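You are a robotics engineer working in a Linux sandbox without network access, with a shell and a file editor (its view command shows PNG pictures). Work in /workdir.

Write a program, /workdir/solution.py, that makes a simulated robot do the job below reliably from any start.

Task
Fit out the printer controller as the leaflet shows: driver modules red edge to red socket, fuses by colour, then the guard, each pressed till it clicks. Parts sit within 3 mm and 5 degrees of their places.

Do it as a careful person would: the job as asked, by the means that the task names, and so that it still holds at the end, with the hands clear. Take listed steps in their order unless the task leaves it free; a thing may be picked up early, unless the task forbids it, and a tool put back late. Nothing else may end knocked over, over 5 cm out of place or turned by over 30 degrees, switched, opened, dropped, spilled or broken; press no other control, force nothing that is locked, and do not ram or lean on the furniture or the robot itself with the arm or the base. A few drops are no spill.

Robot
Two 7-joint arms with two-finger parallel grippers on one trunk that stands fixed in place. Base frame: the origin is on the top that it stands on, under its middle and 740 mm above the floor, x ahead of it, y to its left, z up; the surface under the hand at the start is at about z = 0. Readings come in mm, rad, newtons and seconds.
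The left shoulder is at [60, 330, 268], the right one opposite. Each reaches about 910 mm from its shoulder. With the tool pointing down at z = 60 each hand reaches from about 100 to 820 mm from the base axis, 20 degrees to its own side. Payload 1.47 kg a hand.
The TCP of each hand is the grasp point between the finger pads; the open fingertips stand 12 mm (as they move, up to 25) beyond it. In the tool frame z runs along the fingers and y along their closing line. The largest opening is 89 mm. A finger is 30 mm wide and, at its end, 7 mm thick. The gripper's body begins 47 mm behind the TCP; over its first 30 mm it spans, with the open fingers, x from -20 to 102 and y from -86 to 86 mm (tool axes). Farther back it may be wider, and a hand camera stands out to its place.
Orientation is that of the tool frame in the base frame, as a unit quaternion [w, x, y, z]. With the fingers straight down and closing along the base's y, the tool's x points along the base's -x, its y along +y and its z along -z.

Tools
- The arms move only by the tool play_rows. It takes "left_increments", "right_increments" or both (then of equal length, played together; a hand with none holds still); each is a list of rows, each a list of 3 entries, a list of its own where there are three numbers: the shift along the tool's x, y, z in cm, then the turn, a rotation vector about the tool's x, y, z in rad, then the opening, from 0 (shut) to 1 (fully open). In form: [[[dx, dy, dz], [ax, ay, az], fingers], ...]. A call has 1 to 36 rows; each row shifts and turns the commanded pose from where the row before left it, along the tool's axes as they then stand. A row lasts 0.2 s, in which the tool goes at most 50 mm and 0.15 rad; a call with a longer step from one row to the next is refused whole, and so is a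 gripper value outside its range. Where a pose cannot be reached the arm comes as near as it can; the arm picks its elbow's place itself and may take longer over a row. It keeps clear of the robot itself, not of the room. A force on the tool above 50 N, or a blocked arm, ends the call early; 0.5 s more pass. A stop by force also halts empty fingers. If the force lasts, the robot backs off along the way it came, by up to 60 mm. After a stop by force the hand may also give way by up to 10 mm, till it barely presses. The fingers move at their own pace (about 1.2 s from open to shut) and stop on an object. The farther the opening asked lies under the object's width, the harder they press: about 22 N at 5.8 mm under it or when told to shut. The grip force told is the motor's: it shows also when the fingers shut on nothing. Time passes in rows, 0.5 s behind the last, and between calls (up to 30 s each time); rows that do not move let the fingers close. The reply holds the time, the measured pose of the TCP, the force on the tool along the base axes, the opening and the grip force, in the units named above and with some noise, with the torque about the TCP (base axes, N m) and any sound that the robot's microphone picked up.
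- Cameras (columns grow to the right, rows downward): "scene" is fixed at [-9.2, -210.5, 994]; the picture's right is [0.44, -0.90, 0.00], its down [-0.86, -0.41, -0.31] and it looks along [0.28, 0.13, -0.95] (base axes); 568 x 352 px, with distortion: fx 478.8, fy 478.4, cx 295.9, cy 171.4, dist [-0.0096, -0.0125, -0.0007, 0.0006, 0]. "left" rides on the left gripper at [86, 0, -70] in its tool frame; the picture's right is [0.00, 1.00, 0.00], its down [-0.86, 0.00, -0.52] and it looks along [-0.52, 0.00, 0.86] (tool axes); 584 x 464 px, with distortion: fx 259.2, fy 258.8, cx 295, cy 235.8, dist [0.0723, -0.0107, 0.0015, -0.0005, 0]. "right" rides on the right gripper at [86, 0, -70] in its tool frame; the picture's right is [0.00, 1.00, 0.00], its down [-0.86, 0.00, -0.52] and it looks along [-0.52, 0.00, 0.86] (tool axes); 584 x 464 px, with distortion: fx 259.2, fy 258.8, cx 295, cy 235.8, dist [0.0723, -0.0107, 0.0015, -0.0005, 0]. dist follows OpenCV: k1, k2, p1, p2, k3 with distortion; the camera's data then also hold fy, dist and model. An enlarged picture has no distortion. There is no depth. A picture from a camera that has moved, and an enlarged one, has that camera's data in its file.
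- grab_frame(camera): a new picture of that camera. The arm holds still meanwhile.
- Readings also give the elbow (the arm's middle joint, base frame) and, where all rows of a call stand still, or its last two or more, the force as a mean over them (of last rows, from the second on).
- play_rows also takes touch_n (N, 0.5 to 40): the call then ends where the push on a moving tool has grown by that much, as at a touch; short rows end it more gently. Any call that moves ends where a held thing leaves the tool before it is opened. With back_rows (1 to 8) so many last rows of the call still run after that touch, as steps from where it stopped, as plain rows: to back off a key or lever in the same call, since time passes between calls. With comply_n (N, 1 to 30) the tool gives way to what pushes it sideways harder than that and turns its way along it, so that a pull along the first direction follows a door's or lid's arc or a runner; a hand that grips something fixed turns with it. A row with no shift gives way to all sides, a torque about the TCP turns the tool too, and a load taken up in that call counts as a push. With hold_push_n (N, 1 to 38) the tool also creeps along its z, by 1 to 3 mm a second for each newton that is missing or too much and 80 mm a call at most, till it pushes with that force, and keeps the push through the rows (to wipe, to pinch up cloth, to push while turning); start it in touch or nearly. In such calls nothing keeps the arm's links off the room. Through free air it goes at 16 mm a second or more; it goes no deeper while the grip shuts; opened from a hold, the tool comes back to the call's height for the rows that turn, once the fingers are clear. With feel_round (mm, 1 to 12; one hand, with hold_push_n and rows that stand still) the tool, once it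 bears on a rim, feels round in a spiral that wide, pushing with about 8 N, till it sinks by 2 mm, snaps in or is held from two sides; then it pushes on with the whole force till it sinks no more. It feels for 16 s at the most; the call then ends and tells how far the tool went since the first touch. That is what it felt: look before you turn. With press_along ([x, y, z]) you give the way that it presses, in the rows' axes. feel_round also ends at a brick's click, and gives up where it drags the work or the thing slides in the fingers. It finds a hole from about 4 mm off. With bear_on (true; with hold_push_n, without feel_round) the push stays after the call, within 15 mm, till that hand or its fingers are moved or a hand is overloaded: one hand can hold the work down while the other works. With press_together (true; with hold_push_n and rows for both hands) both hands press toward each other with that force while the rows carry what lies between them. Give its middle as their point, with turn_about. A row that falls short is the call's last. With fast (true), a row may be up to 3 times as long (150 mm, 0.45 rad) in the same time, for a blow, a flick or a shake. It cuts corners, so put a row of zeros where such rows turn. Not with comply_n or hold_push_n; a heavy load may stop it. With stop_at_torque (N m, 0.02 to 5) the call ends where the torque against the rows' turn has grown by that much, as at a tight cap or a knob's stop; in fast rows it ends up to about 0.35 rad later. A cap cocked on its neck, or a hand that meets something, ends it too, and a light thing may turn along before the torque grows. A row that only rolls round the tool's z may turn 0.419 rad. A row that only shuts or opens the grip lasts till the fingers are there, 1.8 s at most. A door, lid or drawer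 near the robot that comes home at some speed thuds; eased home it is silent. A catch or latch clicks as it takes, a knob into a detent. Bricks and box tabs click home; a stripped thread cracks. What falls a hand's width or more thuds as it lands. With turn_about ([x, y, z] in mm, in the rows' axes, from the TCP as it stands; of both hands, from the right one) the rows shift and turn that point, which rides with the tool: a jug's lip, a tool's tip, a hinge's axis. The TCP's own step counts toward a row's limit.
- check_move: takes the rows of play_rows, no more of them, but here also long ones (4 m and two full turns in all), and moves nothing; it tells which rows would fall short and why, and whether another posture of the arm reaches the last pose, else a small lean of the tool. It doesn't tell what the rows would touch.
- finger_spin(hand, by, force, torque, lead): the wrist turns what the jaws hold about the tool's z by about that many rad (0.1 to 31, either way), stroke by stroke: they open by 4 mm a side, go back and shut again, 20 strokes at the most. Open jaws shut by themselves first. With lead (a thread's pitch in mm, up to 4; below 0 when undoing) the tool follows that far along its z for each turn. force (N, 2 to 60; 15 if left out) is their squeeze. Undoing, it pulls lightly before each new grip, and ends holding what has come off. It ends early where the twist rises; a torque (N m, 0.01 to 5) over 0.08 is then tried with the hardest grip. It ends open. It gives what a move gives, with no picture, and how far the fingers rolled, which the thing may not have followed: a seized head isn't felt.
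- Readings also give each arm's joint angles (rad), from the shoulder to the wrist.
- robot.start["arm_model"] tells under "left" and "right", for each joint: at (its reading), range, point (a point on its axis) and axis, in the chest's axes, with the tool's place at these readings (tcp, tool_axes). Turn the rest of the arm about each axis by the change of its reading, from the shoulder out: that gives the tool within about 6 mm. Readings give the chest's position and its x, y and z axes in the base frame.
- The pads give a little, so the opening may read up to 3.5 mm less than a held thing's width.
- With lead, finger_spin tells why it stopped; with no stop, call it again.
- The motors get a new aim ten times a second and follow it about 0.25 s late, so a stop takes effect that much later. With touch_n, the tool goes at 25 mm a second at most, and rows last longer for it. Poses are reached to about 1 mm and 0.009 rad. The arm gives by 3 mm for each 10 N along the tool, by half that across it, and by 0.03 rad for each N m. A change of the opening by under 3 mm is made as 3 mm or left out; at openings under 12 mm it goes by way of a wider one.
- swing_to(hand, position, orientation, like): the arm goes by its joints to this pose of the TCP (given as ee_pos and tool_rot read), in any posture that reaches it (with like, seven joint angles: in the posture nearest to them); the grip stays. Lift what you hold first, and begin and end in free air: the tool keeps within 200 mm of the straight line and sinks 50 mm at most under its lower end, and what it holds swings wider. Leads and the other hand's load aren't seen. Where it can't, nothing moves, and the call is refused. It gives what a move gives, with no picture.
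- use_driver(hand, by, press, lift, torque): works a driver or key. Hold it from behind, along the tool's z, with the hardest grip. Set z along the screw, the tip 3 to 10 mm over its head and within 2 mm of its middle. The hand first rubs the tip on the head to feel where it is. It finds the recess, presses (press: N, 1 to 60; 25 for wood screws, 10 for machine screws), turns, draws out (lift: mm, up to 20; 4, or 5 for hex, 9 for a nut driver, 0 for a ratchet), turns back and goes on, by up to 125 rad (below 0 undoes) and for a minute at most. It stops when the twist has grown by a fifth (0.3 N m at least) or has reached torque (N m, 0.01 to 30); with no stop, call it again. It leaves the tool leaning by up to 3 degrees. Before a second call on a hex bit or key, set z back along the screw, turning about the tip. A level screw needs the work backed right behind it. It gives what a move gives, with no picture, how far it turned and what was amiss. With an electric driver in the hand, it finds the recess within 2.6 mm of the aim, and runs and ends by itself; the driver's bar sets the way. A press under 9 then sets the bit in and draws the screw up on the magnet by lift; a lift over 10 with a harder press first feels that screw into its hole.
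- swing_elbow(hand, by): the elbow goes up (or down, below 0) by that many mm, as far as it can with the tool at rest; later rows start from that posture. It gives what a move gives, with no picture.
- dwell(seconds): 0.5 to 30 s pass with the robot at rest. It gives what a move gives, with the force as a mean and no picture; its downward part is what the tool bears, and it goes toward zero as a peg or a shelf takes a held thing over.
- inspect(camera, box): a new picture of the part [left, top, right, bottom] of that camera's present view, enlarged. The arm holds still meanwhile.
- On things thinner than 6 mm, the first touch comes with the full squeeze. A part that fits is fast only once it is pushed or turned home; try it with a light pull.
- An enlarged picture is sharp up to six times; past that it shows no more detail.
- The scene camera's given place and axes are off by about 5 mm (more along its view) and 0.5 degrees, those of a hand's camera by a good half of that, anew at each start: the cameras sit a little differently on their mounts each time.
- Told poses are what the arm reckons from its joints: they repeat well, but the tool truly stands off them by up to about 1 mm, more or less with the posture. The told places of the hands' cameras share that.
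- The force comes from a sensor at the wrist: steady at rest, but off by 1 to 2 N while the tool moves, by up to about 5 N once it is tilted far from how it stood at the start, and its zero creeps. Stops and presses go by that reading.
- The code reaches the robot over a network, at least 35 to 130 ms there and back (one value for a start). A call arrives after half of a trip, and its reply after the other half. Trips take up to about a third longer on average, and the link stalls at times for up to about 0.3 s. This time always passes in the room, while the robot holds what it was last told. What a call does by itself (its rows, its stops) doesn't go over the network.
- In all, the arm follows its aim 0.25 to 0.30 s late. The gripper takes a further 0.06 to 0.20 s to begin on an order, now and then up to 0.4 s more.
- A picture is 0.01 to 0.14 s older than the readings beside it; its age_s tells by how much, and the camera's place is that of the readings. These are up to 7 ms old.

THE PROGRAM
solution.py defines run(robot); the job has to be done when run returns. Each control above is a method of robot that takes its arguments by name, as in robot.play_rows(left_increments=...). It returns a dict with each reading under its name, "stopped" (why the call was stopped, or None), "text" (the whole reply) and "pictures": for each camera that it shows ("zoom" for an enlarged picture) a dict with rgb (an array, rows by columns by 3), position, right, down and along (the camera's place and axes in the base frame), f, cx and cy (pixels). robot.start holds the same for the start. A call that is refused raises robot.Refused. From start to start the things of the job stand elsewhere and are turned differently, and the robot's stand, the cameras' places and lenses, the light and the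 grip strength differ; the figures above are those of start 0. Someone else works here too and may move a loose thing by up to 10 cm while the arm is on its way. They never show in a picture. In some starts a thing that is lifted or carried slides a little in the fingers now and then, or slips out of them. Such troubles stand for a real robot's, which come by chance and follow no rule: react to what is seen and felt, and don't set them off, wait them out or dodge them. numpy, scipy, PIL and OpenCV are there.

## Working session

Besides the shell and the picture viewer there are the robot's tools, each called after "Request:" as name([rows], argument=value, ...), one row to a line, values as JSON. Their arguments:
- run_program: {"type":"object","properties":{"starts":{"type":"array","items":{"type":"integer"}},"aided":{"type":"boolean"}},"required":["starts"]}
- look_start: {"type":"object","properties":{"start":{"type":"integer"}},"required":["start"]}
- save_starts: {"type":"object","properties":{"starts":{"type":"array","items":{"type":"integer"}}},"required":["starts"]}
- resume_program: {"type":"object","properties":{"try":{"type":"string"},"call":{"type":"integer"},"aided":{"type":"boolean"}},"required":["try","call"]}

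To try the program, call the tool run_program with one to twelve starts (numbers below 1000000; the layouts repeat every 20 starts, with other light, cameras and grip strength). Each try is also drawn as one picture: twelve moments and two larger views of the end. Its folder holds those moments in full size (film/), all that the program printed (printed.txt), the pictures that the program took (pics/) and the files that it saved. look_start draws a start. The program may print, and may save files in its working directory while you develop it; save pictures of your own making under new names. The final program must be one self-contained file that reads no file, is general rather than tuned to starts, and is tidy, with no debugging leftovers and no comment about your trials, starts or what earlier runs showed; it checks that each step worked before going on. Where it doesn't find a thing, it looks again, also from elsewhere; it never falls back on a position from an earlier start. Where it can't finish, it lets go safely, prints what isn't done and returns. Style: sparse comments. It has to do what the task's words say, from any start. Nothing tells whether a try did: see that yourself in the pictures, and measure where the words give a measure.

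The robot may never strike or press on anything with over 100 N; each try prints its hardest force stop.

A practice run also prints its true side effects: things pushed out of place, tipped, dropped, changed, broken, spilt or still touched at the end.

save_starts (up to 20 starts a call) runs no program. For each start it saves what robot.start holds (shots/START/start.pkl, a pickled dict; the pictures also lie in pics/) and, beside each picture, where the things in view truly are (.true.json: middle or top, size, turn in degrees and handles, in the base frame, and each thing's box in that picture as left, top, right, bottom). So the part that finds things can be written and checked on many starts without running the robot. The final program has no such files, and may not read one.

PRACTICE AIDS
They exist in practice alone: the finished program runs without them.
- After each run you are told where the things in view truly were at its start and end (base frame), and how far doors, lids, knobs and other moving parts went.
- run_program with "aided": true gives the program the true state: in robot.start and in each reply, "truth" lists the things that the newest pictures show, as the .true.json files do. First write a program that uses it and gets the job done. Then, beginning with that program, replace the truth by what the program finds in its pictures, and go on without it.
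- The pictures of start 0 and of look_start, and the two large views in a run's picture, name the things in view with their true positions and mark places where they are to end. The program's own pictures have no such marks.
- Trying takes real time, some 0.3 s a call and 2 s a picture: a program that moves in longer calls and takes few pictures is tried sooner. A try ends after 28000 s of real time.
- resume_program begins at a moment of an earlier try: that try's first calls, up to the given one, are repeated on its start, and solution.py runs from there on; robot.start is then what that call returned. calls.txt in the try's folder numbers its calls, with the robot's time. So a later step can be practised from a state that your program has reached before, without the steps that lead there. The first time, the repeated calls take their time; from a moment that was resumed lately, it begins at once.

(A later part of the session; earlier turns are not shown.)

View /workdir/runs/034_start70/film.png

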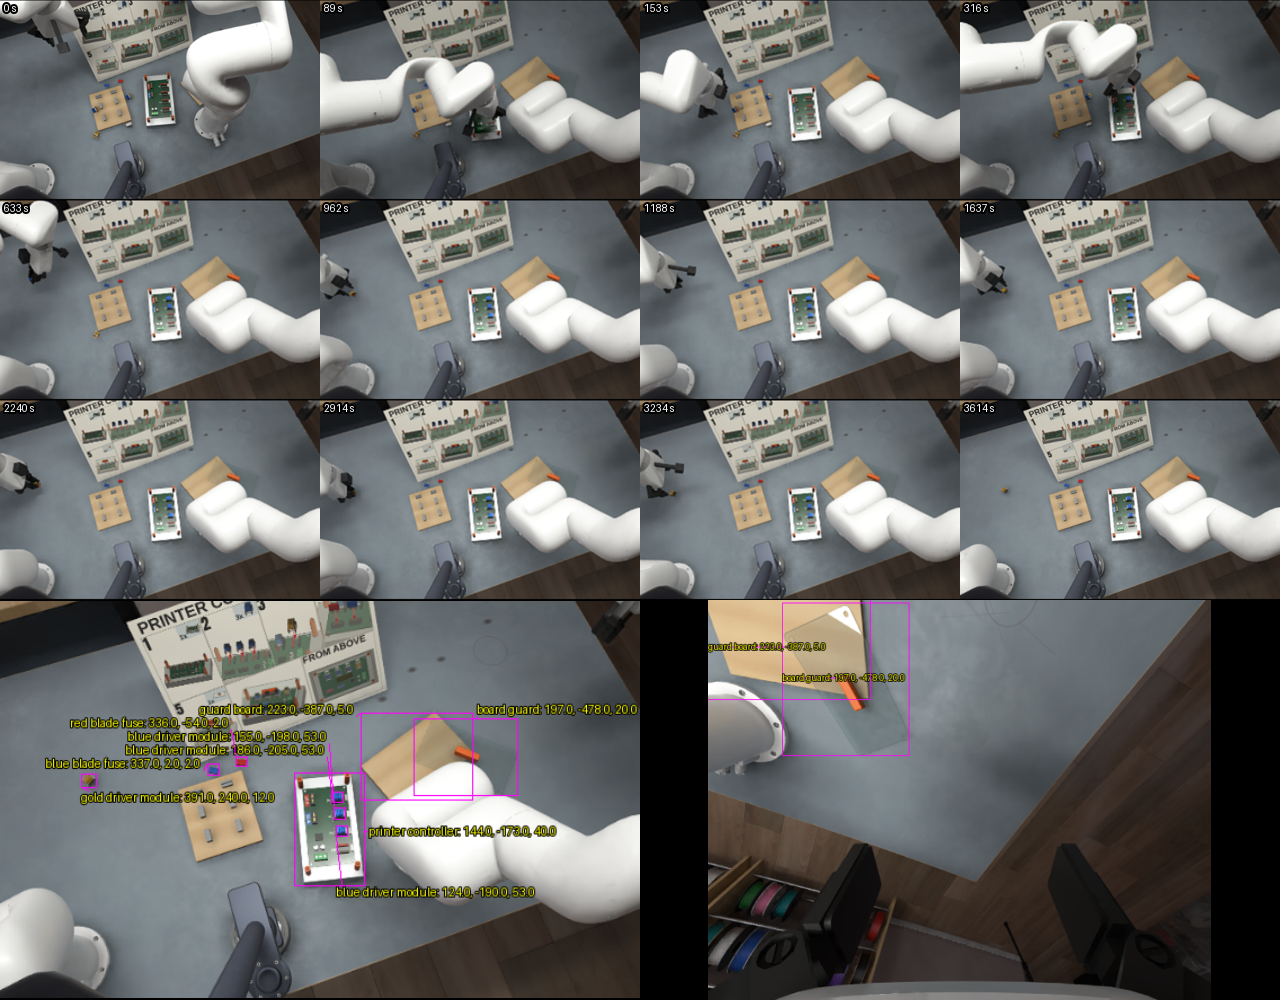

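```bash
cd /workdir; ls; cd dev; ls; wc -l p*_*.py
```

```text
dev
dev_bak19
dev_bak21
dev_bak24
dev_bak30
pics
runs
shots
solution.py
start0
v
base.py
build.sh
ctl.pkl
ctl2.pkl
ed.py
eng0.py
lg.sh
lg2.sh
m_board.py
m_ctl.py
m_ctl2.py
m_guard.py
m_parts.py
mont.py
p1_geo.py
p2_models.py
p3_vis.py
p4_arm.py
p5_task.py
p6_job.py
parts0.pkl
pics.py
rect.py
show.py
t1.py
t_56.py
t_a.py
t_b.py
t_b2.py
t_b3.py
t_bias.py
t_blobs.py
t_cal.py
t_cal2.py
t_common.py
t_cover.py
t_dbg.py
t_dims.py
t_fitdims.py
t_fk.py
t_fling.py
t_g.py
t_gd.py
t_hand.py
t_haze.py
t_lay.py
t_loc.py
t_met.py
t_opt.py
t_opt2.py
t_opt3.py
t_parts.py
t_plan.py
t_scene.py
t_screen.py
t_seat.py
t_shove.py
t_slip.py
t_speck.py
t_stand.py
t_top.py
t_touch.py
x1.py
x10.py
x11.py
x12.py
x2.py
x3.py
x4.py
x5.py
x6.py
x7.py
x8.py
x9.py
x_common.py
x_res.py
  139 p1_geo.py
  253 p2_models.py
  295 p3_vis.py
  235 p4_arm.py
  213 p5_task.py
  483 p6_job.py
 1618 total
```

```bash
cd /workdir/dev; cat p6_job.py
```

```text
# Where a grip leads: into the seat with the fingers upright or slanting, to standing, or to lying.
SEAT, SLANT, STAND, LAY = "seat", "slant", "stand", "lay"
STEEPEST = {SEAT: 6, SLANT: 30, STAND: 62, LAY: 62}
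Plan = collections.namedtuple("Plan", "part grip aims")


class Planner(Scene):
    """Chooses grips and places. A part that cannot go straight to its seat is stood up or laid out first."""

    doubt, failed = 0.01, ()

    def free_spot(self, without=None):
        spots, others = SPOTS[self.arm.side], [t.shape for t in self.things() if t is not without]
        room = clearance(pose(EYE, spots), np.array([[0, 0, 20, 1, 1, 20.0]]), others, 170)
        central = -0.3 * np.abs(spots - spots.mean(0) * X).sum(1)
        return spots[(room + central + rng.normal(0, 4, len(spots))).argmax()]

    def seats(self, model, seat):
        return self.big[CONTROLLER].pose @ shift(seat) @ np.array(model.turns)

    def places(self, part, seat, aim):
        """Poses in which a part may be left. One that stands on its head is also left to topple over."""
        model = part.model
        if aim in (SEAT, SLANT):
            return self.seats(model, seat)
        if aim == STAND and "fuse" in model.name:
            poses = np.array([self.big[BOARD].pose @ shift(stand) @ T for stand in STANDS for T in model.turns])
            others = [t.shape for t in self.things() if t is not part]
            return poses[clearance(raised(poses, 7), grown(model.solid, 2), others) > -1.6]
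        middle, poses = self.free_spot(part), []
        rests = np.vstack([model.rests, unit(model.rests) * rad(130)]) if part.pose[2, 2] < -0.8 else model.rests
        for R in [EYE] if aim == STAND else turn(rests):
            for heading in rad([-125, -90, -55, 55, 90, 125] if aim == STAND else [-120, -105, 90, 110]):
                T = pose(turn(Z * (self.arm.heading(middle) + heading - np.arctan2(R[1, 2], R[0, 2]))) @ R, middle)
                poses.append(raised(T, -lowest(T, model.solid)))
        return np.array(poses)

    def strain(self, tools, hand, obstacles, steepest):
        """How awkward and tight each tool pose is; inf where it will not do."""
        lean, twist = self.arm.posture(tools)
        lean, twist = np.degrees(norm(lean, axis=-1)), np.degrees(np.abs(twist))
        costs = np.where((lean < steepest) & (twist < 155), 0.2 * (lean / 60) ** 2 + 0.2 * (twist / 155) ** 4, np.inf)
        costs += 0.4 * self.arm.flips(tools) + self.arm.cramped(tools)
        for rise, least, weight in ((0, 0, 0.01), (2.5, 0.8, 0.2), (10, 0.8, 0.05), (25, 0.8, 0.05)):
            ok = np.isfinite(costs)
            gaps = self.arm.clearance(backed_off(tools[ok], rise), hand, obstacles)
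            costs[ok] += np.where(gaps > least, weight * (3 - gaps), np.inf)
        return costs

    def options(self, part, seat, aim):
        """Grips by which a loose part can be picked up and left as aimed: cost, part, grip and place."""
        model, obstacles = part.model, self.obstacles(part)
        places, steepest = self.places(part, seat, aim), STEEPEST[aim]
        for (index, hold), (spare, extra) in itertools.product(enumerate(model.holds), ((9, 0), (4.5, 0.3))):
            if aim in (SEAT, SLANT) and not hold.for_pressing or not len(places):
                continue
            poses, costs = grips(model, index)
            width = hold.size[hold.axis]
            hand = hand_boxes(width, width + spare)
            puts = raised(places, 1.5 * (aim == LAY))[:, None] @ inv(poses)
            ok = ((puts[..., 2, 2] < -np.cos(rad(steepest))) & (lowest(puts, hand[:4]) > 0)).any(0)
            poses, puts = poses[ok], puts[:, ok]
            picks = levelled(part.pose, hold) @ inv(poses)
            costs = costs[ok] + extra + self.strain(picks, hand, obstacles + [(part.pose, hold.keep_off)], 62)
            sights = (backed_off(picks, 25) @ MOUNT)[:, :3, 3] - part.centre
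            costs += 0.3 * (first_hit(0 * sights + part.centre, sights, obstacles) < 1)
            costs += 0.4 * sum(alike(picks, tool) for tool in self.failed)
            best = np.argsort(costs + rng.normal(0, 0.08, len(costs)))[:min(160, np.isfinite(costs).sum())]
            tools = puts[:, best].reshape(-1, 4, 4)
            total = costs[best] + self.strain(tools, hand, obstacles, steepest).reshape(len(places), -1)
            if aim == STAND and "fuse" in model.name:
                total += 0.5 * ramp(angle(tools[:, :3, :3] @ (LENS - 25 * Z), Z), 35, 70).reshape(total.shape)
            for p, g in np.argwhere(np.isfinite(total)):
                yield total[p, g], part, Grip(hold, width + spare, poses[best[g]]), places[p]

    def plan(self, parts, seat, aims, worst=np.inf):
        """The part and grip that get furthest towards the seat and that the arm can carry out."""
        arm = self.arm
        self.untwist()
        for k, aim in enumerate(aims):
            options = [option for part in parts for option in self.options(part, seat, aim)]
            options.sort(key=lambda option: option[0] + rng.normal(0, self.doubt))
            refused = np.zeros((0, 2, 4, 4))
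            for cost, part, grip, place in options:
                if cost > (worst if aim == aims[-1] else 2.4) or len(refused) > 25:
                    break
                pick, put = both = np.stack([levelled(part.pose, grip.hold), place]) @ inv(grip.pose)
                if alike(refused, both).all(1).any():
                    continue
                arm.opening = grip.opening
                there, on = self.route(arm.aim, pick), self.route(pick, put, Thing(part.model, grip.pose))
                if there and on and arm.reaches(*there, pick, *on, put):
                    return Plan(part, grip, aims[k:])
                refused = np.concatenate([refused, both[None]])
        return None

    def strokes(self, part):
        """Ways to drag a part by its top into free room with the shut fingers: cost, tool pose and shift."""
        arm, solid, obstacles, hand = self.arm, part.model.solid, self.obstacles(part), hand_boxes(0, 0)
        ways, twists = turn(np.outer(rad(np.arange(0, 360, 15)), Z)) @ X, rad(np.arange(-150, 151, 15))
        offsets = np.repeat([0 * Z, *ways[::3]], len(twists), 0)
        twists = np.resize(twists, len(offsets))
        tools = arm.tool(part.centre + 7 * offsets + 70 * Z, twists)
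        for _ in range(8):
            tools = raised(tools, -clearance(tools, hand, [part.shape], 50))
        fit = arm.clearance(raised(tools, -1.5), hand, obstacles) > 0.5
        tools, awkward = tools[fit], (0.2 * norm(offsets, axis=1) + 0.2 * (twists / 2.7) ** 4)[fit]
        for way, length in itertools.product(ways, (30, 60)):
            steps = shift(np.outer(np.linspace(3, length, 10), way))
            if not len(tools) or clearance(raised(steps @ part.pose, 1.5), solid, obstacles).min() < 0:
                continue
            end = part.centre + length * way
            ground = end - Z * first_hit(end[None], -Z[None], obstacles)
            crowded = np.mean(clearance(shift(ground + 25 * ways + 3 * Z), np.zeros((1, 6)), obstacles) < 0)
            cost = crowded + 0.3 * (1 - way @ unit(SPOTS[arm.side].mean(0) - part.centre)) + length / 600
            cost += 0.5 * (lowest(*part.shape) > ground[2] + 5)
            gaps = arm.clearance((steps[1::2, None] @ tools).reshape(-1, 4, 4), hand, obstacles).reshape(5, -1).min(0)
            for k in np.flatnonzero(gaps > 0.5):
                yield cost + awkward[k] + 0.1 * (3 - gaps[k]), tools[k], length * way


class Job(Planner):
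    """Picks, carries, sets down and presses, and checks each step."""

    def __init__(self, robot):
        super().__init__(robot)
        self.course, self.stale, self.checked, self.rest, self.worst = None, False, set(), None, None
        self.mishaps = Trouble, robot.Refused, ValueError, cv2.error

    def steer(self, goal, within=0.4):
        """Moves to a near goal. The joints stick a little, so a miss is mended by going up and down again."""
        self.go(goal, step=4, touch_n=4)
        for _ in range(5):
            miss = (goal - self.arm.pose)[:3, 3] * (1, 1, 0)
            if norm(miss) > within:
                aim = shift(0.4 * miss) @ self.arm.aim
                self.go(raised(aim, 5), aim, step=2.6)

    def sink(self, goal):
        """Moves slowly to the goal and eases off till the hand barely presses. True if a touch came first."""
        arm, self.rest = self.arm, self.arm.force
        arm.move(goal, step=1, touch_n=3.5)
        touched = bool(arm.stopped)
        for _ in range(3):
            if (arm.force - self.rest)[2] > 0.7:
                arm.move(raised(arm.aim, (arm.force - self.rest)[2] / 2.5), step=1)
        return touched

    def drag(self, part):
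        """Drags a part that cannot be gripped well out into free room. False if there is no way to."""
        arm, arm.opening, refused = self.arm, 0, np.zeros((0, 4, 4))
        for _, first, stroke in sorted(self.strokes(part), key=lambda found: found[0] + rng.normal(0, self.doubt)):
            if len(refused) > 25 or alike(refused, first).any():
                continue
            way = self.route(arm.aim, first)
            if way and arm.reaches(*way, first, shift(stroke) @ first) and self.travel(raised(first, 25)):
                self.steer(raised(first, 10), 0.6)
                if not self.sink(raised(arm.aim, (first - arm.pose)[2, 3] - 3)):
                    raise Trouble(f"the {part.model.name} is no longer where it was")
                arm.move(shift(stroke) @ arm.aim, step=3, hold_push_n=5)
                arm.aim = arm.pose
                self.go(raised(arm.aim, 25), step=5)
                self.loose.remove(part)
                self.examine(part.centre + stroke)
                return True
            refused = np.concatenate([refused, first[None]])
        return False

    def grasp(self, plan):
        arm, part, grip = self.arm, plan.part, plan.grip
        model, hold, arm.opening = part.model, grip.hold, grip.opening
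        self.failed += (levelled(part.pose, hold) @ inv(grip.pose),)
        if not self.travel(backed_off(self.failed[-1], 25)):
            raise Trouble(f"there is no way to the {model.name}")
        views = self.sights([arm.zoom(part.centre, 0.75 * model.span)], part)
        T, share = track(model, part.pose, views, LEVEL * (2, 2, 0, 0, 0, 0.05))
        if share < 0.45 or apart(T, part.pose, model.centre)[0] > 3:
            raise Trouble(f"the {model.name} is no longer where it was")
        part.pose = T
        goal, width = levelled(part.pose, hold) @ inv(grip.pose), hold.size[hold.axis]
        fingers = finger_boxes(grip.opening, grip.opening)
        to_touch = clearance(backed_off(goal, -2)[None], fingers, self.obstacles(part))[0] < -0.2
        self.steer(backed_off(goal, 10), 0.6)
        if not self.sink(backed_off(arm.aim, -apart(arm.pose, goal)[0] - 3.5 * to_touch)) and to_touch:
            self.go(backed_off(arm.aim, 1.5), step=1)
        if apart(arm.pose, goal)[0] > 4.2 or (arm.pose - goal)[2, 3] > 2.5:
            raise Trouble(f"the fingers met something on their way to the {model.name}")
        arm.jaws(width - 10)
        if not -3 < arm.width - width < 1.5:
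            raise Trouble(f"the fingers did not close squarely on the {model.name}")
        self.course, self.failed = plan, self.failed[:-1]

    def pick(self, plan):
        arm, part = self.arm, plan.part
        self.grasp(plan)
        self.loose.remove(part)
        self.held = Thing(part.model, arm.pose @ centred(inv(arm.pose) @ part.pose, plan.grip.hold, arm.middle), arm)
        self.go(backed_off(arm.aim, 25), step=5)
        self.go(raised(arm.aim, 20), step=10)
        self.check_held()

    def look_at_held(self, lower=0):
        arm, part = self.arm, self.held
        points = [(apply(part.pose, point), span) for point, span in part.model.sights]
        return [arm.zoom(point - Z * lower, span) for point, span in points if norm(point - apply(arm.pose, LENS)) < 160]

    def check_held(self, views=None):
        """Measures anew how the part lies in the fingers. It can slide and turn between the pads."""
        arm, part, hold = self.arm, self.held, self.course.grip.hold
        if not arm.gripping:
            raise Trouble(f"the {part.model.name} has left the fingers")
        x, y, z = arm.pose[:3, :3].T
        slides = np.array([[*(2 * z), 0, 0, 0], [*(0.8 * x), 0, 0, 0], [*(0.4 * y), 0, 0, 0], [0, 0, 0, *(0.08 * y)]])
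        squared = arm.pose @ centred(part.local, hold, arm.middle)
        T, share = track(part.model, squared, self.sights(views or self.look_at_held(), part), slides)
        if share < 0.34:
            raise Trouble(f"the {part.model.name} does not lie in the fingers as it should")
        if share > 0.7:
            arm.middle += 0.5 * (apply(inv(arm.pose) @ T, hold.centre)[1] - arm.middle)
        moved = norm(apply(T, corners(part.model.bulk)) - apply(part.pose, corners(part.model.bulk)), axis=2).max()
        part.pose = T if moved > 0.4 else arm.pose @ centred(part.local, hold, arm.middle)

    def let_go(self):
        arm = self.arm
        arm.jaws(max(self.course.grip.opening, arm.width + 4))
        self.held = None
        self.go(backed_off(arm.aim, 25), step=5)

    def check_base(self, base, views):
        """Measures anew where the controller or the board lies."""
        free = UPRIGHT if base.model is CONTROLLER else LEVEL
        T, share = refit(base.model, base.pose, self.sights(views, base), free * (1.8, 1.8, 0.4, 0, 0, 0.008),
                         tries=20, reaches=(3, 2, 1.3, 0.8, 0.5, 0.4), free=free, firmness=3)
        if share < 0.4:
            raise Trouble(f"the {base.model.name} is no longer where it was")
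        base.pose = T

    def line_up(self, base, local):
        """Brings the held part just over its place on a big thing, judging both in the same pictures."""
        arm, part = self.arm, self.held
        for look in range(3):
            views = self.look_at_held(12 * (look == 0))
            self.check_held(views)
            self.check_base(base, views)
            over = raised(base.pose @ local, part.model.prongs + (7 if part.model is GUARD else 3))
            if norm((over - part.pose)[:2, 3]) > 0.5 or max(apart(over, part.pose)) > 1.3:
                goal = over @ inv(part.local)
                if apart(goal, arm.pose)[1] > 6:
                    raise Trouble(f"the {part.model.name} has turned in the fingers")
                self.steer(goal)
            elif look:
                break
        return base.pose @ local

    def height_over(self, place):
        return (self.held.pose - place)[2, 3]

    def leave(self):
        """Lets go of a part that has been set down, and sees how it has come to lie."""
        near = self.held.centre
        self.let_go()
        if not self.examine(near):
            raise Trouble("the part is not where it was set down")

    def lay(self, place):
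        self.check_held()
        self.steer(raised(place, 7) @ inv(self.held.local), 2)
        self.sink(raised(self.arm.aim, -self.height_over(place) - 3))
        if self.height_over(place) > 5:
            raise Trouble(f"the {self.held.model.name} met something as it was set down")
        self.leave()

    def stand_fuse(self, place):
        """Sets the fuse into a stand, probing across the slot. The first touch tells how far off it was seen."""
        arm, part, board = self.arm, self.held, self.big[BOARD]
        place, rim = self.line_up(board, inv(board.pose) @ place), part.model.prongs
        for k, offset in enumerate((0, 0, 0.7, -0.7, 1.4, -1.4, 2.1, -2.1)):
            if k:
                self.go(raised(arm.aim, 3), step=3)
                self.steer(raised(place, rim + 3) @ shift(Y * offset) @ inv(part.local), 0.3)
            self.sink(raised(arm.aim, -self.height_over(place) - 0.5))
            if self.height_over(place) < 3:
                return self.leave()
            if not k:
                sight = part.centre - apply(arm.pose, LENS)
                part.pose = shift(sight / sight[2] * np.clip(rim + 0.3 - self.height_over(place), -1.5, 1.5)) @ part.pose
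        self.course = self.course._replace(aims=[LAY])
        raise Trouble("the fuse does not go into the stand")

    def insert(self, place, seat):
        """Presses the held part into its seat and lets go. On the rim it first feels round for the holes."""
        arm, part, controller = self.arm, self.held, self.big[CONTROLLER]
        local, prongs = inv(controller.pose) @ place, part.model.prongs
        for attempt in range(3):
            place, clicks = self.line_up(controller, local), arm.clicks
            self.sink(raised(arm.aim, -self.height_over(place) - 1))
            if self.height_over(place) > prongs + 4:
                break
            arm.bear(6, self.rest)
            if self.height_over(place) > prongs - 2 - 0.7 * attempt:
                arm.bear(1, self.rest)
                arm.feel_round()
            if arm.clicks == clicks and self.height_over(place) < prongs - 2 and apart(part.pose, place)[0] < prongs - 1:
                arm.bear(19, self.rest)
            arm.bear(1, self.rest)
            if arm.clicks > clicks:
                self.fitted[seat] = Thing(part.model, place, controller)
                return self.let_go()
            self.go(raised(arm.aim, prongs + 6), step=3)
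        self.course = self.course._replace(aims=self.course.aims[1:])
        raise Trouble(f"the {part.model.name} does not click home")

    def deliver(self, seat):
        """Leaves the held part as far on its way as the grip allows."""
        arm, part = self.arm, self.held
        hand = hand_boxes(arm.width, self.course.grip.opening)
        for aim in self.course.aims:
            places = self.places(part, seat, aim)
            tools = places @ inv(part.local)
            costs = self.strain(raised(tools, 2.5), hand, self.obstacles(), STEEPEST[aim] + 6)
            for k in np.argsort(costs + rng.normal(0, self.doubt, len(costs)))[:np.isfinite(costs).sum()]:
                way = self.route(arm.aim, tools[k])
                if way and arm.reaches(*way, tools[k]) and self.travel(raised(tools[k], part.model.prongs + 22)):
                    if aim in (SEAT, SLANT):
                        return self.insert(places[k], seat)
                    if aim == STAND and "fuse" in part.model.name:
                        return self.stand_fuse(places[k])
                    return self.lay(places[k])
        self.put_aside()

    def reach_over(self, point):
        """Brings the TCP to a point with the fingers straight down, at any twist that gets there."""
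        if not any(self.travel(self.arm.tool(point, twist)) for twist in rad([0, 60, -60, 120, -120])):
            raise Trouble(f"the {self.arm.side} arm finds no way")

    def put_aside(self):
        """Sets down by touch a part that is held in an unknown or useless way."""
        height = self.held.model.span + 10
        self.reach_over(self.free_spot() + Z * height)
        self.sink(raised(self.arm.aim, 22 - height))
        self.held.pose = self.arm.pose @ shift(Z * 20)
        self.leave()

    def take(self, model, seat):
        """Picks up a part of the model or, where none can be gripped, makes room for that."""
        if self.stale or not any(part.model is model for part in self.loose):
            self.survey(model)
        self.stale, parts = False, [part for part in self.loose if part.model is model]
        seats = self.seats(model, seat)
        there = [part for part in parts if any(np.less(apart(part.pose, T), (5, 10)).all() for T in seats)]
        if there or not parts:
            # In its seat a part is easily overlooked among the controller's own colours.
            self.loose = [part for part in self.loose if part not in there]
            self.fitted[seat] = Thing(model, there[0].pose if there else seats[0], self.big[CONTROLLER])
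            return
        plan = self.plan(parts, seat, [SEAT, SLANT] if model is GUARD else [SEAT, STAND, LAY], self.worst)
        self.worst += 0.3 * (not plan)
        if not plan and model is not GUARD:
            if any(self.drag(part) for part in parts):
                return
            near = [other for other in self.loose if any(norm(other.centre - part.centre) < 45 for part in parts)]
            plan = self.plan(near, seat, [LAY])
        if not plan:
            raise Trouble(f"the {model.name} cannot be gripped where it lies")
        self.pick(plan)

    def is_home(self, seat):
        """Measures from two sides how a part sits in its seat. One that is not there counts as loose again."""
        part, controller, views = self.fitted[seat], self.big[CONTROLLER], []
        model = part.model
        for view in self.glimpses(part.centre, 1.3 * model.span, part):
            if model is not GUARD:
                before = controller.pose
                self.check_base(controller, [view])
                for earlier in views:
                    earlier.pose = controller.pose @ inv(before) @ earlier.pose
            views.append(view)
            if len(views) < 2:
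                continue
            sights = self.sights(views, part)
            T, share = track(model, part.pose, sights, np.eye(6) * (1, 1, 3, 0.04, 0.04, 0.02))
            T, score = way_round(model, fit_edges(model, T, sights, (0.6, 0.4), firmness=0.3)[0], sights)
            place = min(self.seats(model, seat), key=lambda place: apart(T, place)[1])
            (off, turned), high = apart(T, place), (T - place)[2, 3]
            if share > 0.5 and score > 0 and high < model.prongs - 1.5 and off < model.prongs and turned < 12:
                part.pose = T
                return high < 1.6 and turned < 4.2 and (off < 2.9 or model is GUARD)
            if len(views) > 3:
                break
        del self.fitted[seat]
        raise Trouble(f"the {model.name} is not in its seat")

    def secure(self, seat):
        """Makes sure that a part is home, gripping it and pressing again while it is not."""
        part = self.fitted[seat]
        for _ in range(3):
            if self.is_home(seat):
                return
            plan = self.plan([part], seat, [SEAT, SLANT])
            if plan:
                self.grasp(plan)
                self.arm.bear(21, self.rest)
                self.arm.bear(1, self.rest)
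                self.let_go()
        raise Trouble(f"the {part.model.name} does not go home")

    def back_away(self):
        """Rises clear of the table and of the other arm, with what the fingers still hold."""
        arm = self.arm
        arm.aim = arm.pose
        if not (self.held and arm.gripping):
            self.held = None
            arm.jaws(arm.width + 5)
        if arm.pose[2, 3] < 150:
            arm.move(backed_off(arm.aim, 25), step=5)
            arm.move(raised(arm.aim, 30), step=10)
        away = (arm.pose[:3, 3] - arm.shoulder * (1, -1, 1)) * (1, 1, 0)
        if norm(away) < 220:
            arm.move(shift(50 * unit(away) + 15 * Z) @ arm.aim, step=5, touch_n=4)

    def recover(self, model, seat):
        """Backs away and finds the big things anew. A part lost over its seat is first sought there."""
        if self.held and self.held.model is model and not self.arm.gripping:
            place = self.seats(model, seat)[0]
            if apart(self.held.pose, place)[0] < 40:
                self.fitted[seat] = Thing(model, place, self.big[CONTROLLER])
        self.back_away()
        if self.held and model is GUARD:
            self.put_aside()
        if self.held or seat in self.fitted:
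            next(self.overviews())
        if self.held:
            try:
                self.check_held()
            except Trouble:
                self.put_aside()

    def fit(self, model, seat):
        """Gets one part home, trying anew after each trouble. False if it has to give up."""
        troubles, unsure, self.worst, self.failed = 0, False, 1.6, ()
        self.checked.discard(seat)
        for attempt in range(50):
            self.doubt = 0.01 + 0.015 * attempt
            try:
                if unsure:
                    self.recover(model, seat)
                unsure = False
                self.use(self.right if model is GUARD else self.left)
                if self.arm.mount is MOUNT:
                    self.calibrate()
                if seat not in self.fitted and not self.held:
                    self.take(model, seat)
                if self.held:
                    self.deliver(seat)
                if seat in self.fitted:
                    self.secure(seat)
                    self.checked.add(seat)
                    return True
            except self.mishaps as trouble:
                print("trying again:", trouble)
                unsure, self.stale, troubles = True, True, troubles + 1
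                if troubles > 14:
                    break
        return False

    def finish(self):
        """Sets down whatever is still held and takes the hand out of the way."""
        for step in (self.back_away, lambda: self.held and self.put_aside(), self.park):
            try:
                step()
            except self.mishaps as trouble:
                print("while leaving:", trouble)


def run(robot):
    job = Job(robot)
    # The small parts are all checked once more before the guard covers them.
    done = all(job.fit(model, seat) for model, seat in STEPS[:-1] + STEPS)
    job.finish()
    if done:
        print("All parts and the guard are home.")
    else:
        print("Not done:", ", ".join(model.name for model, seat in STEPS if seat not in job.checked))
```

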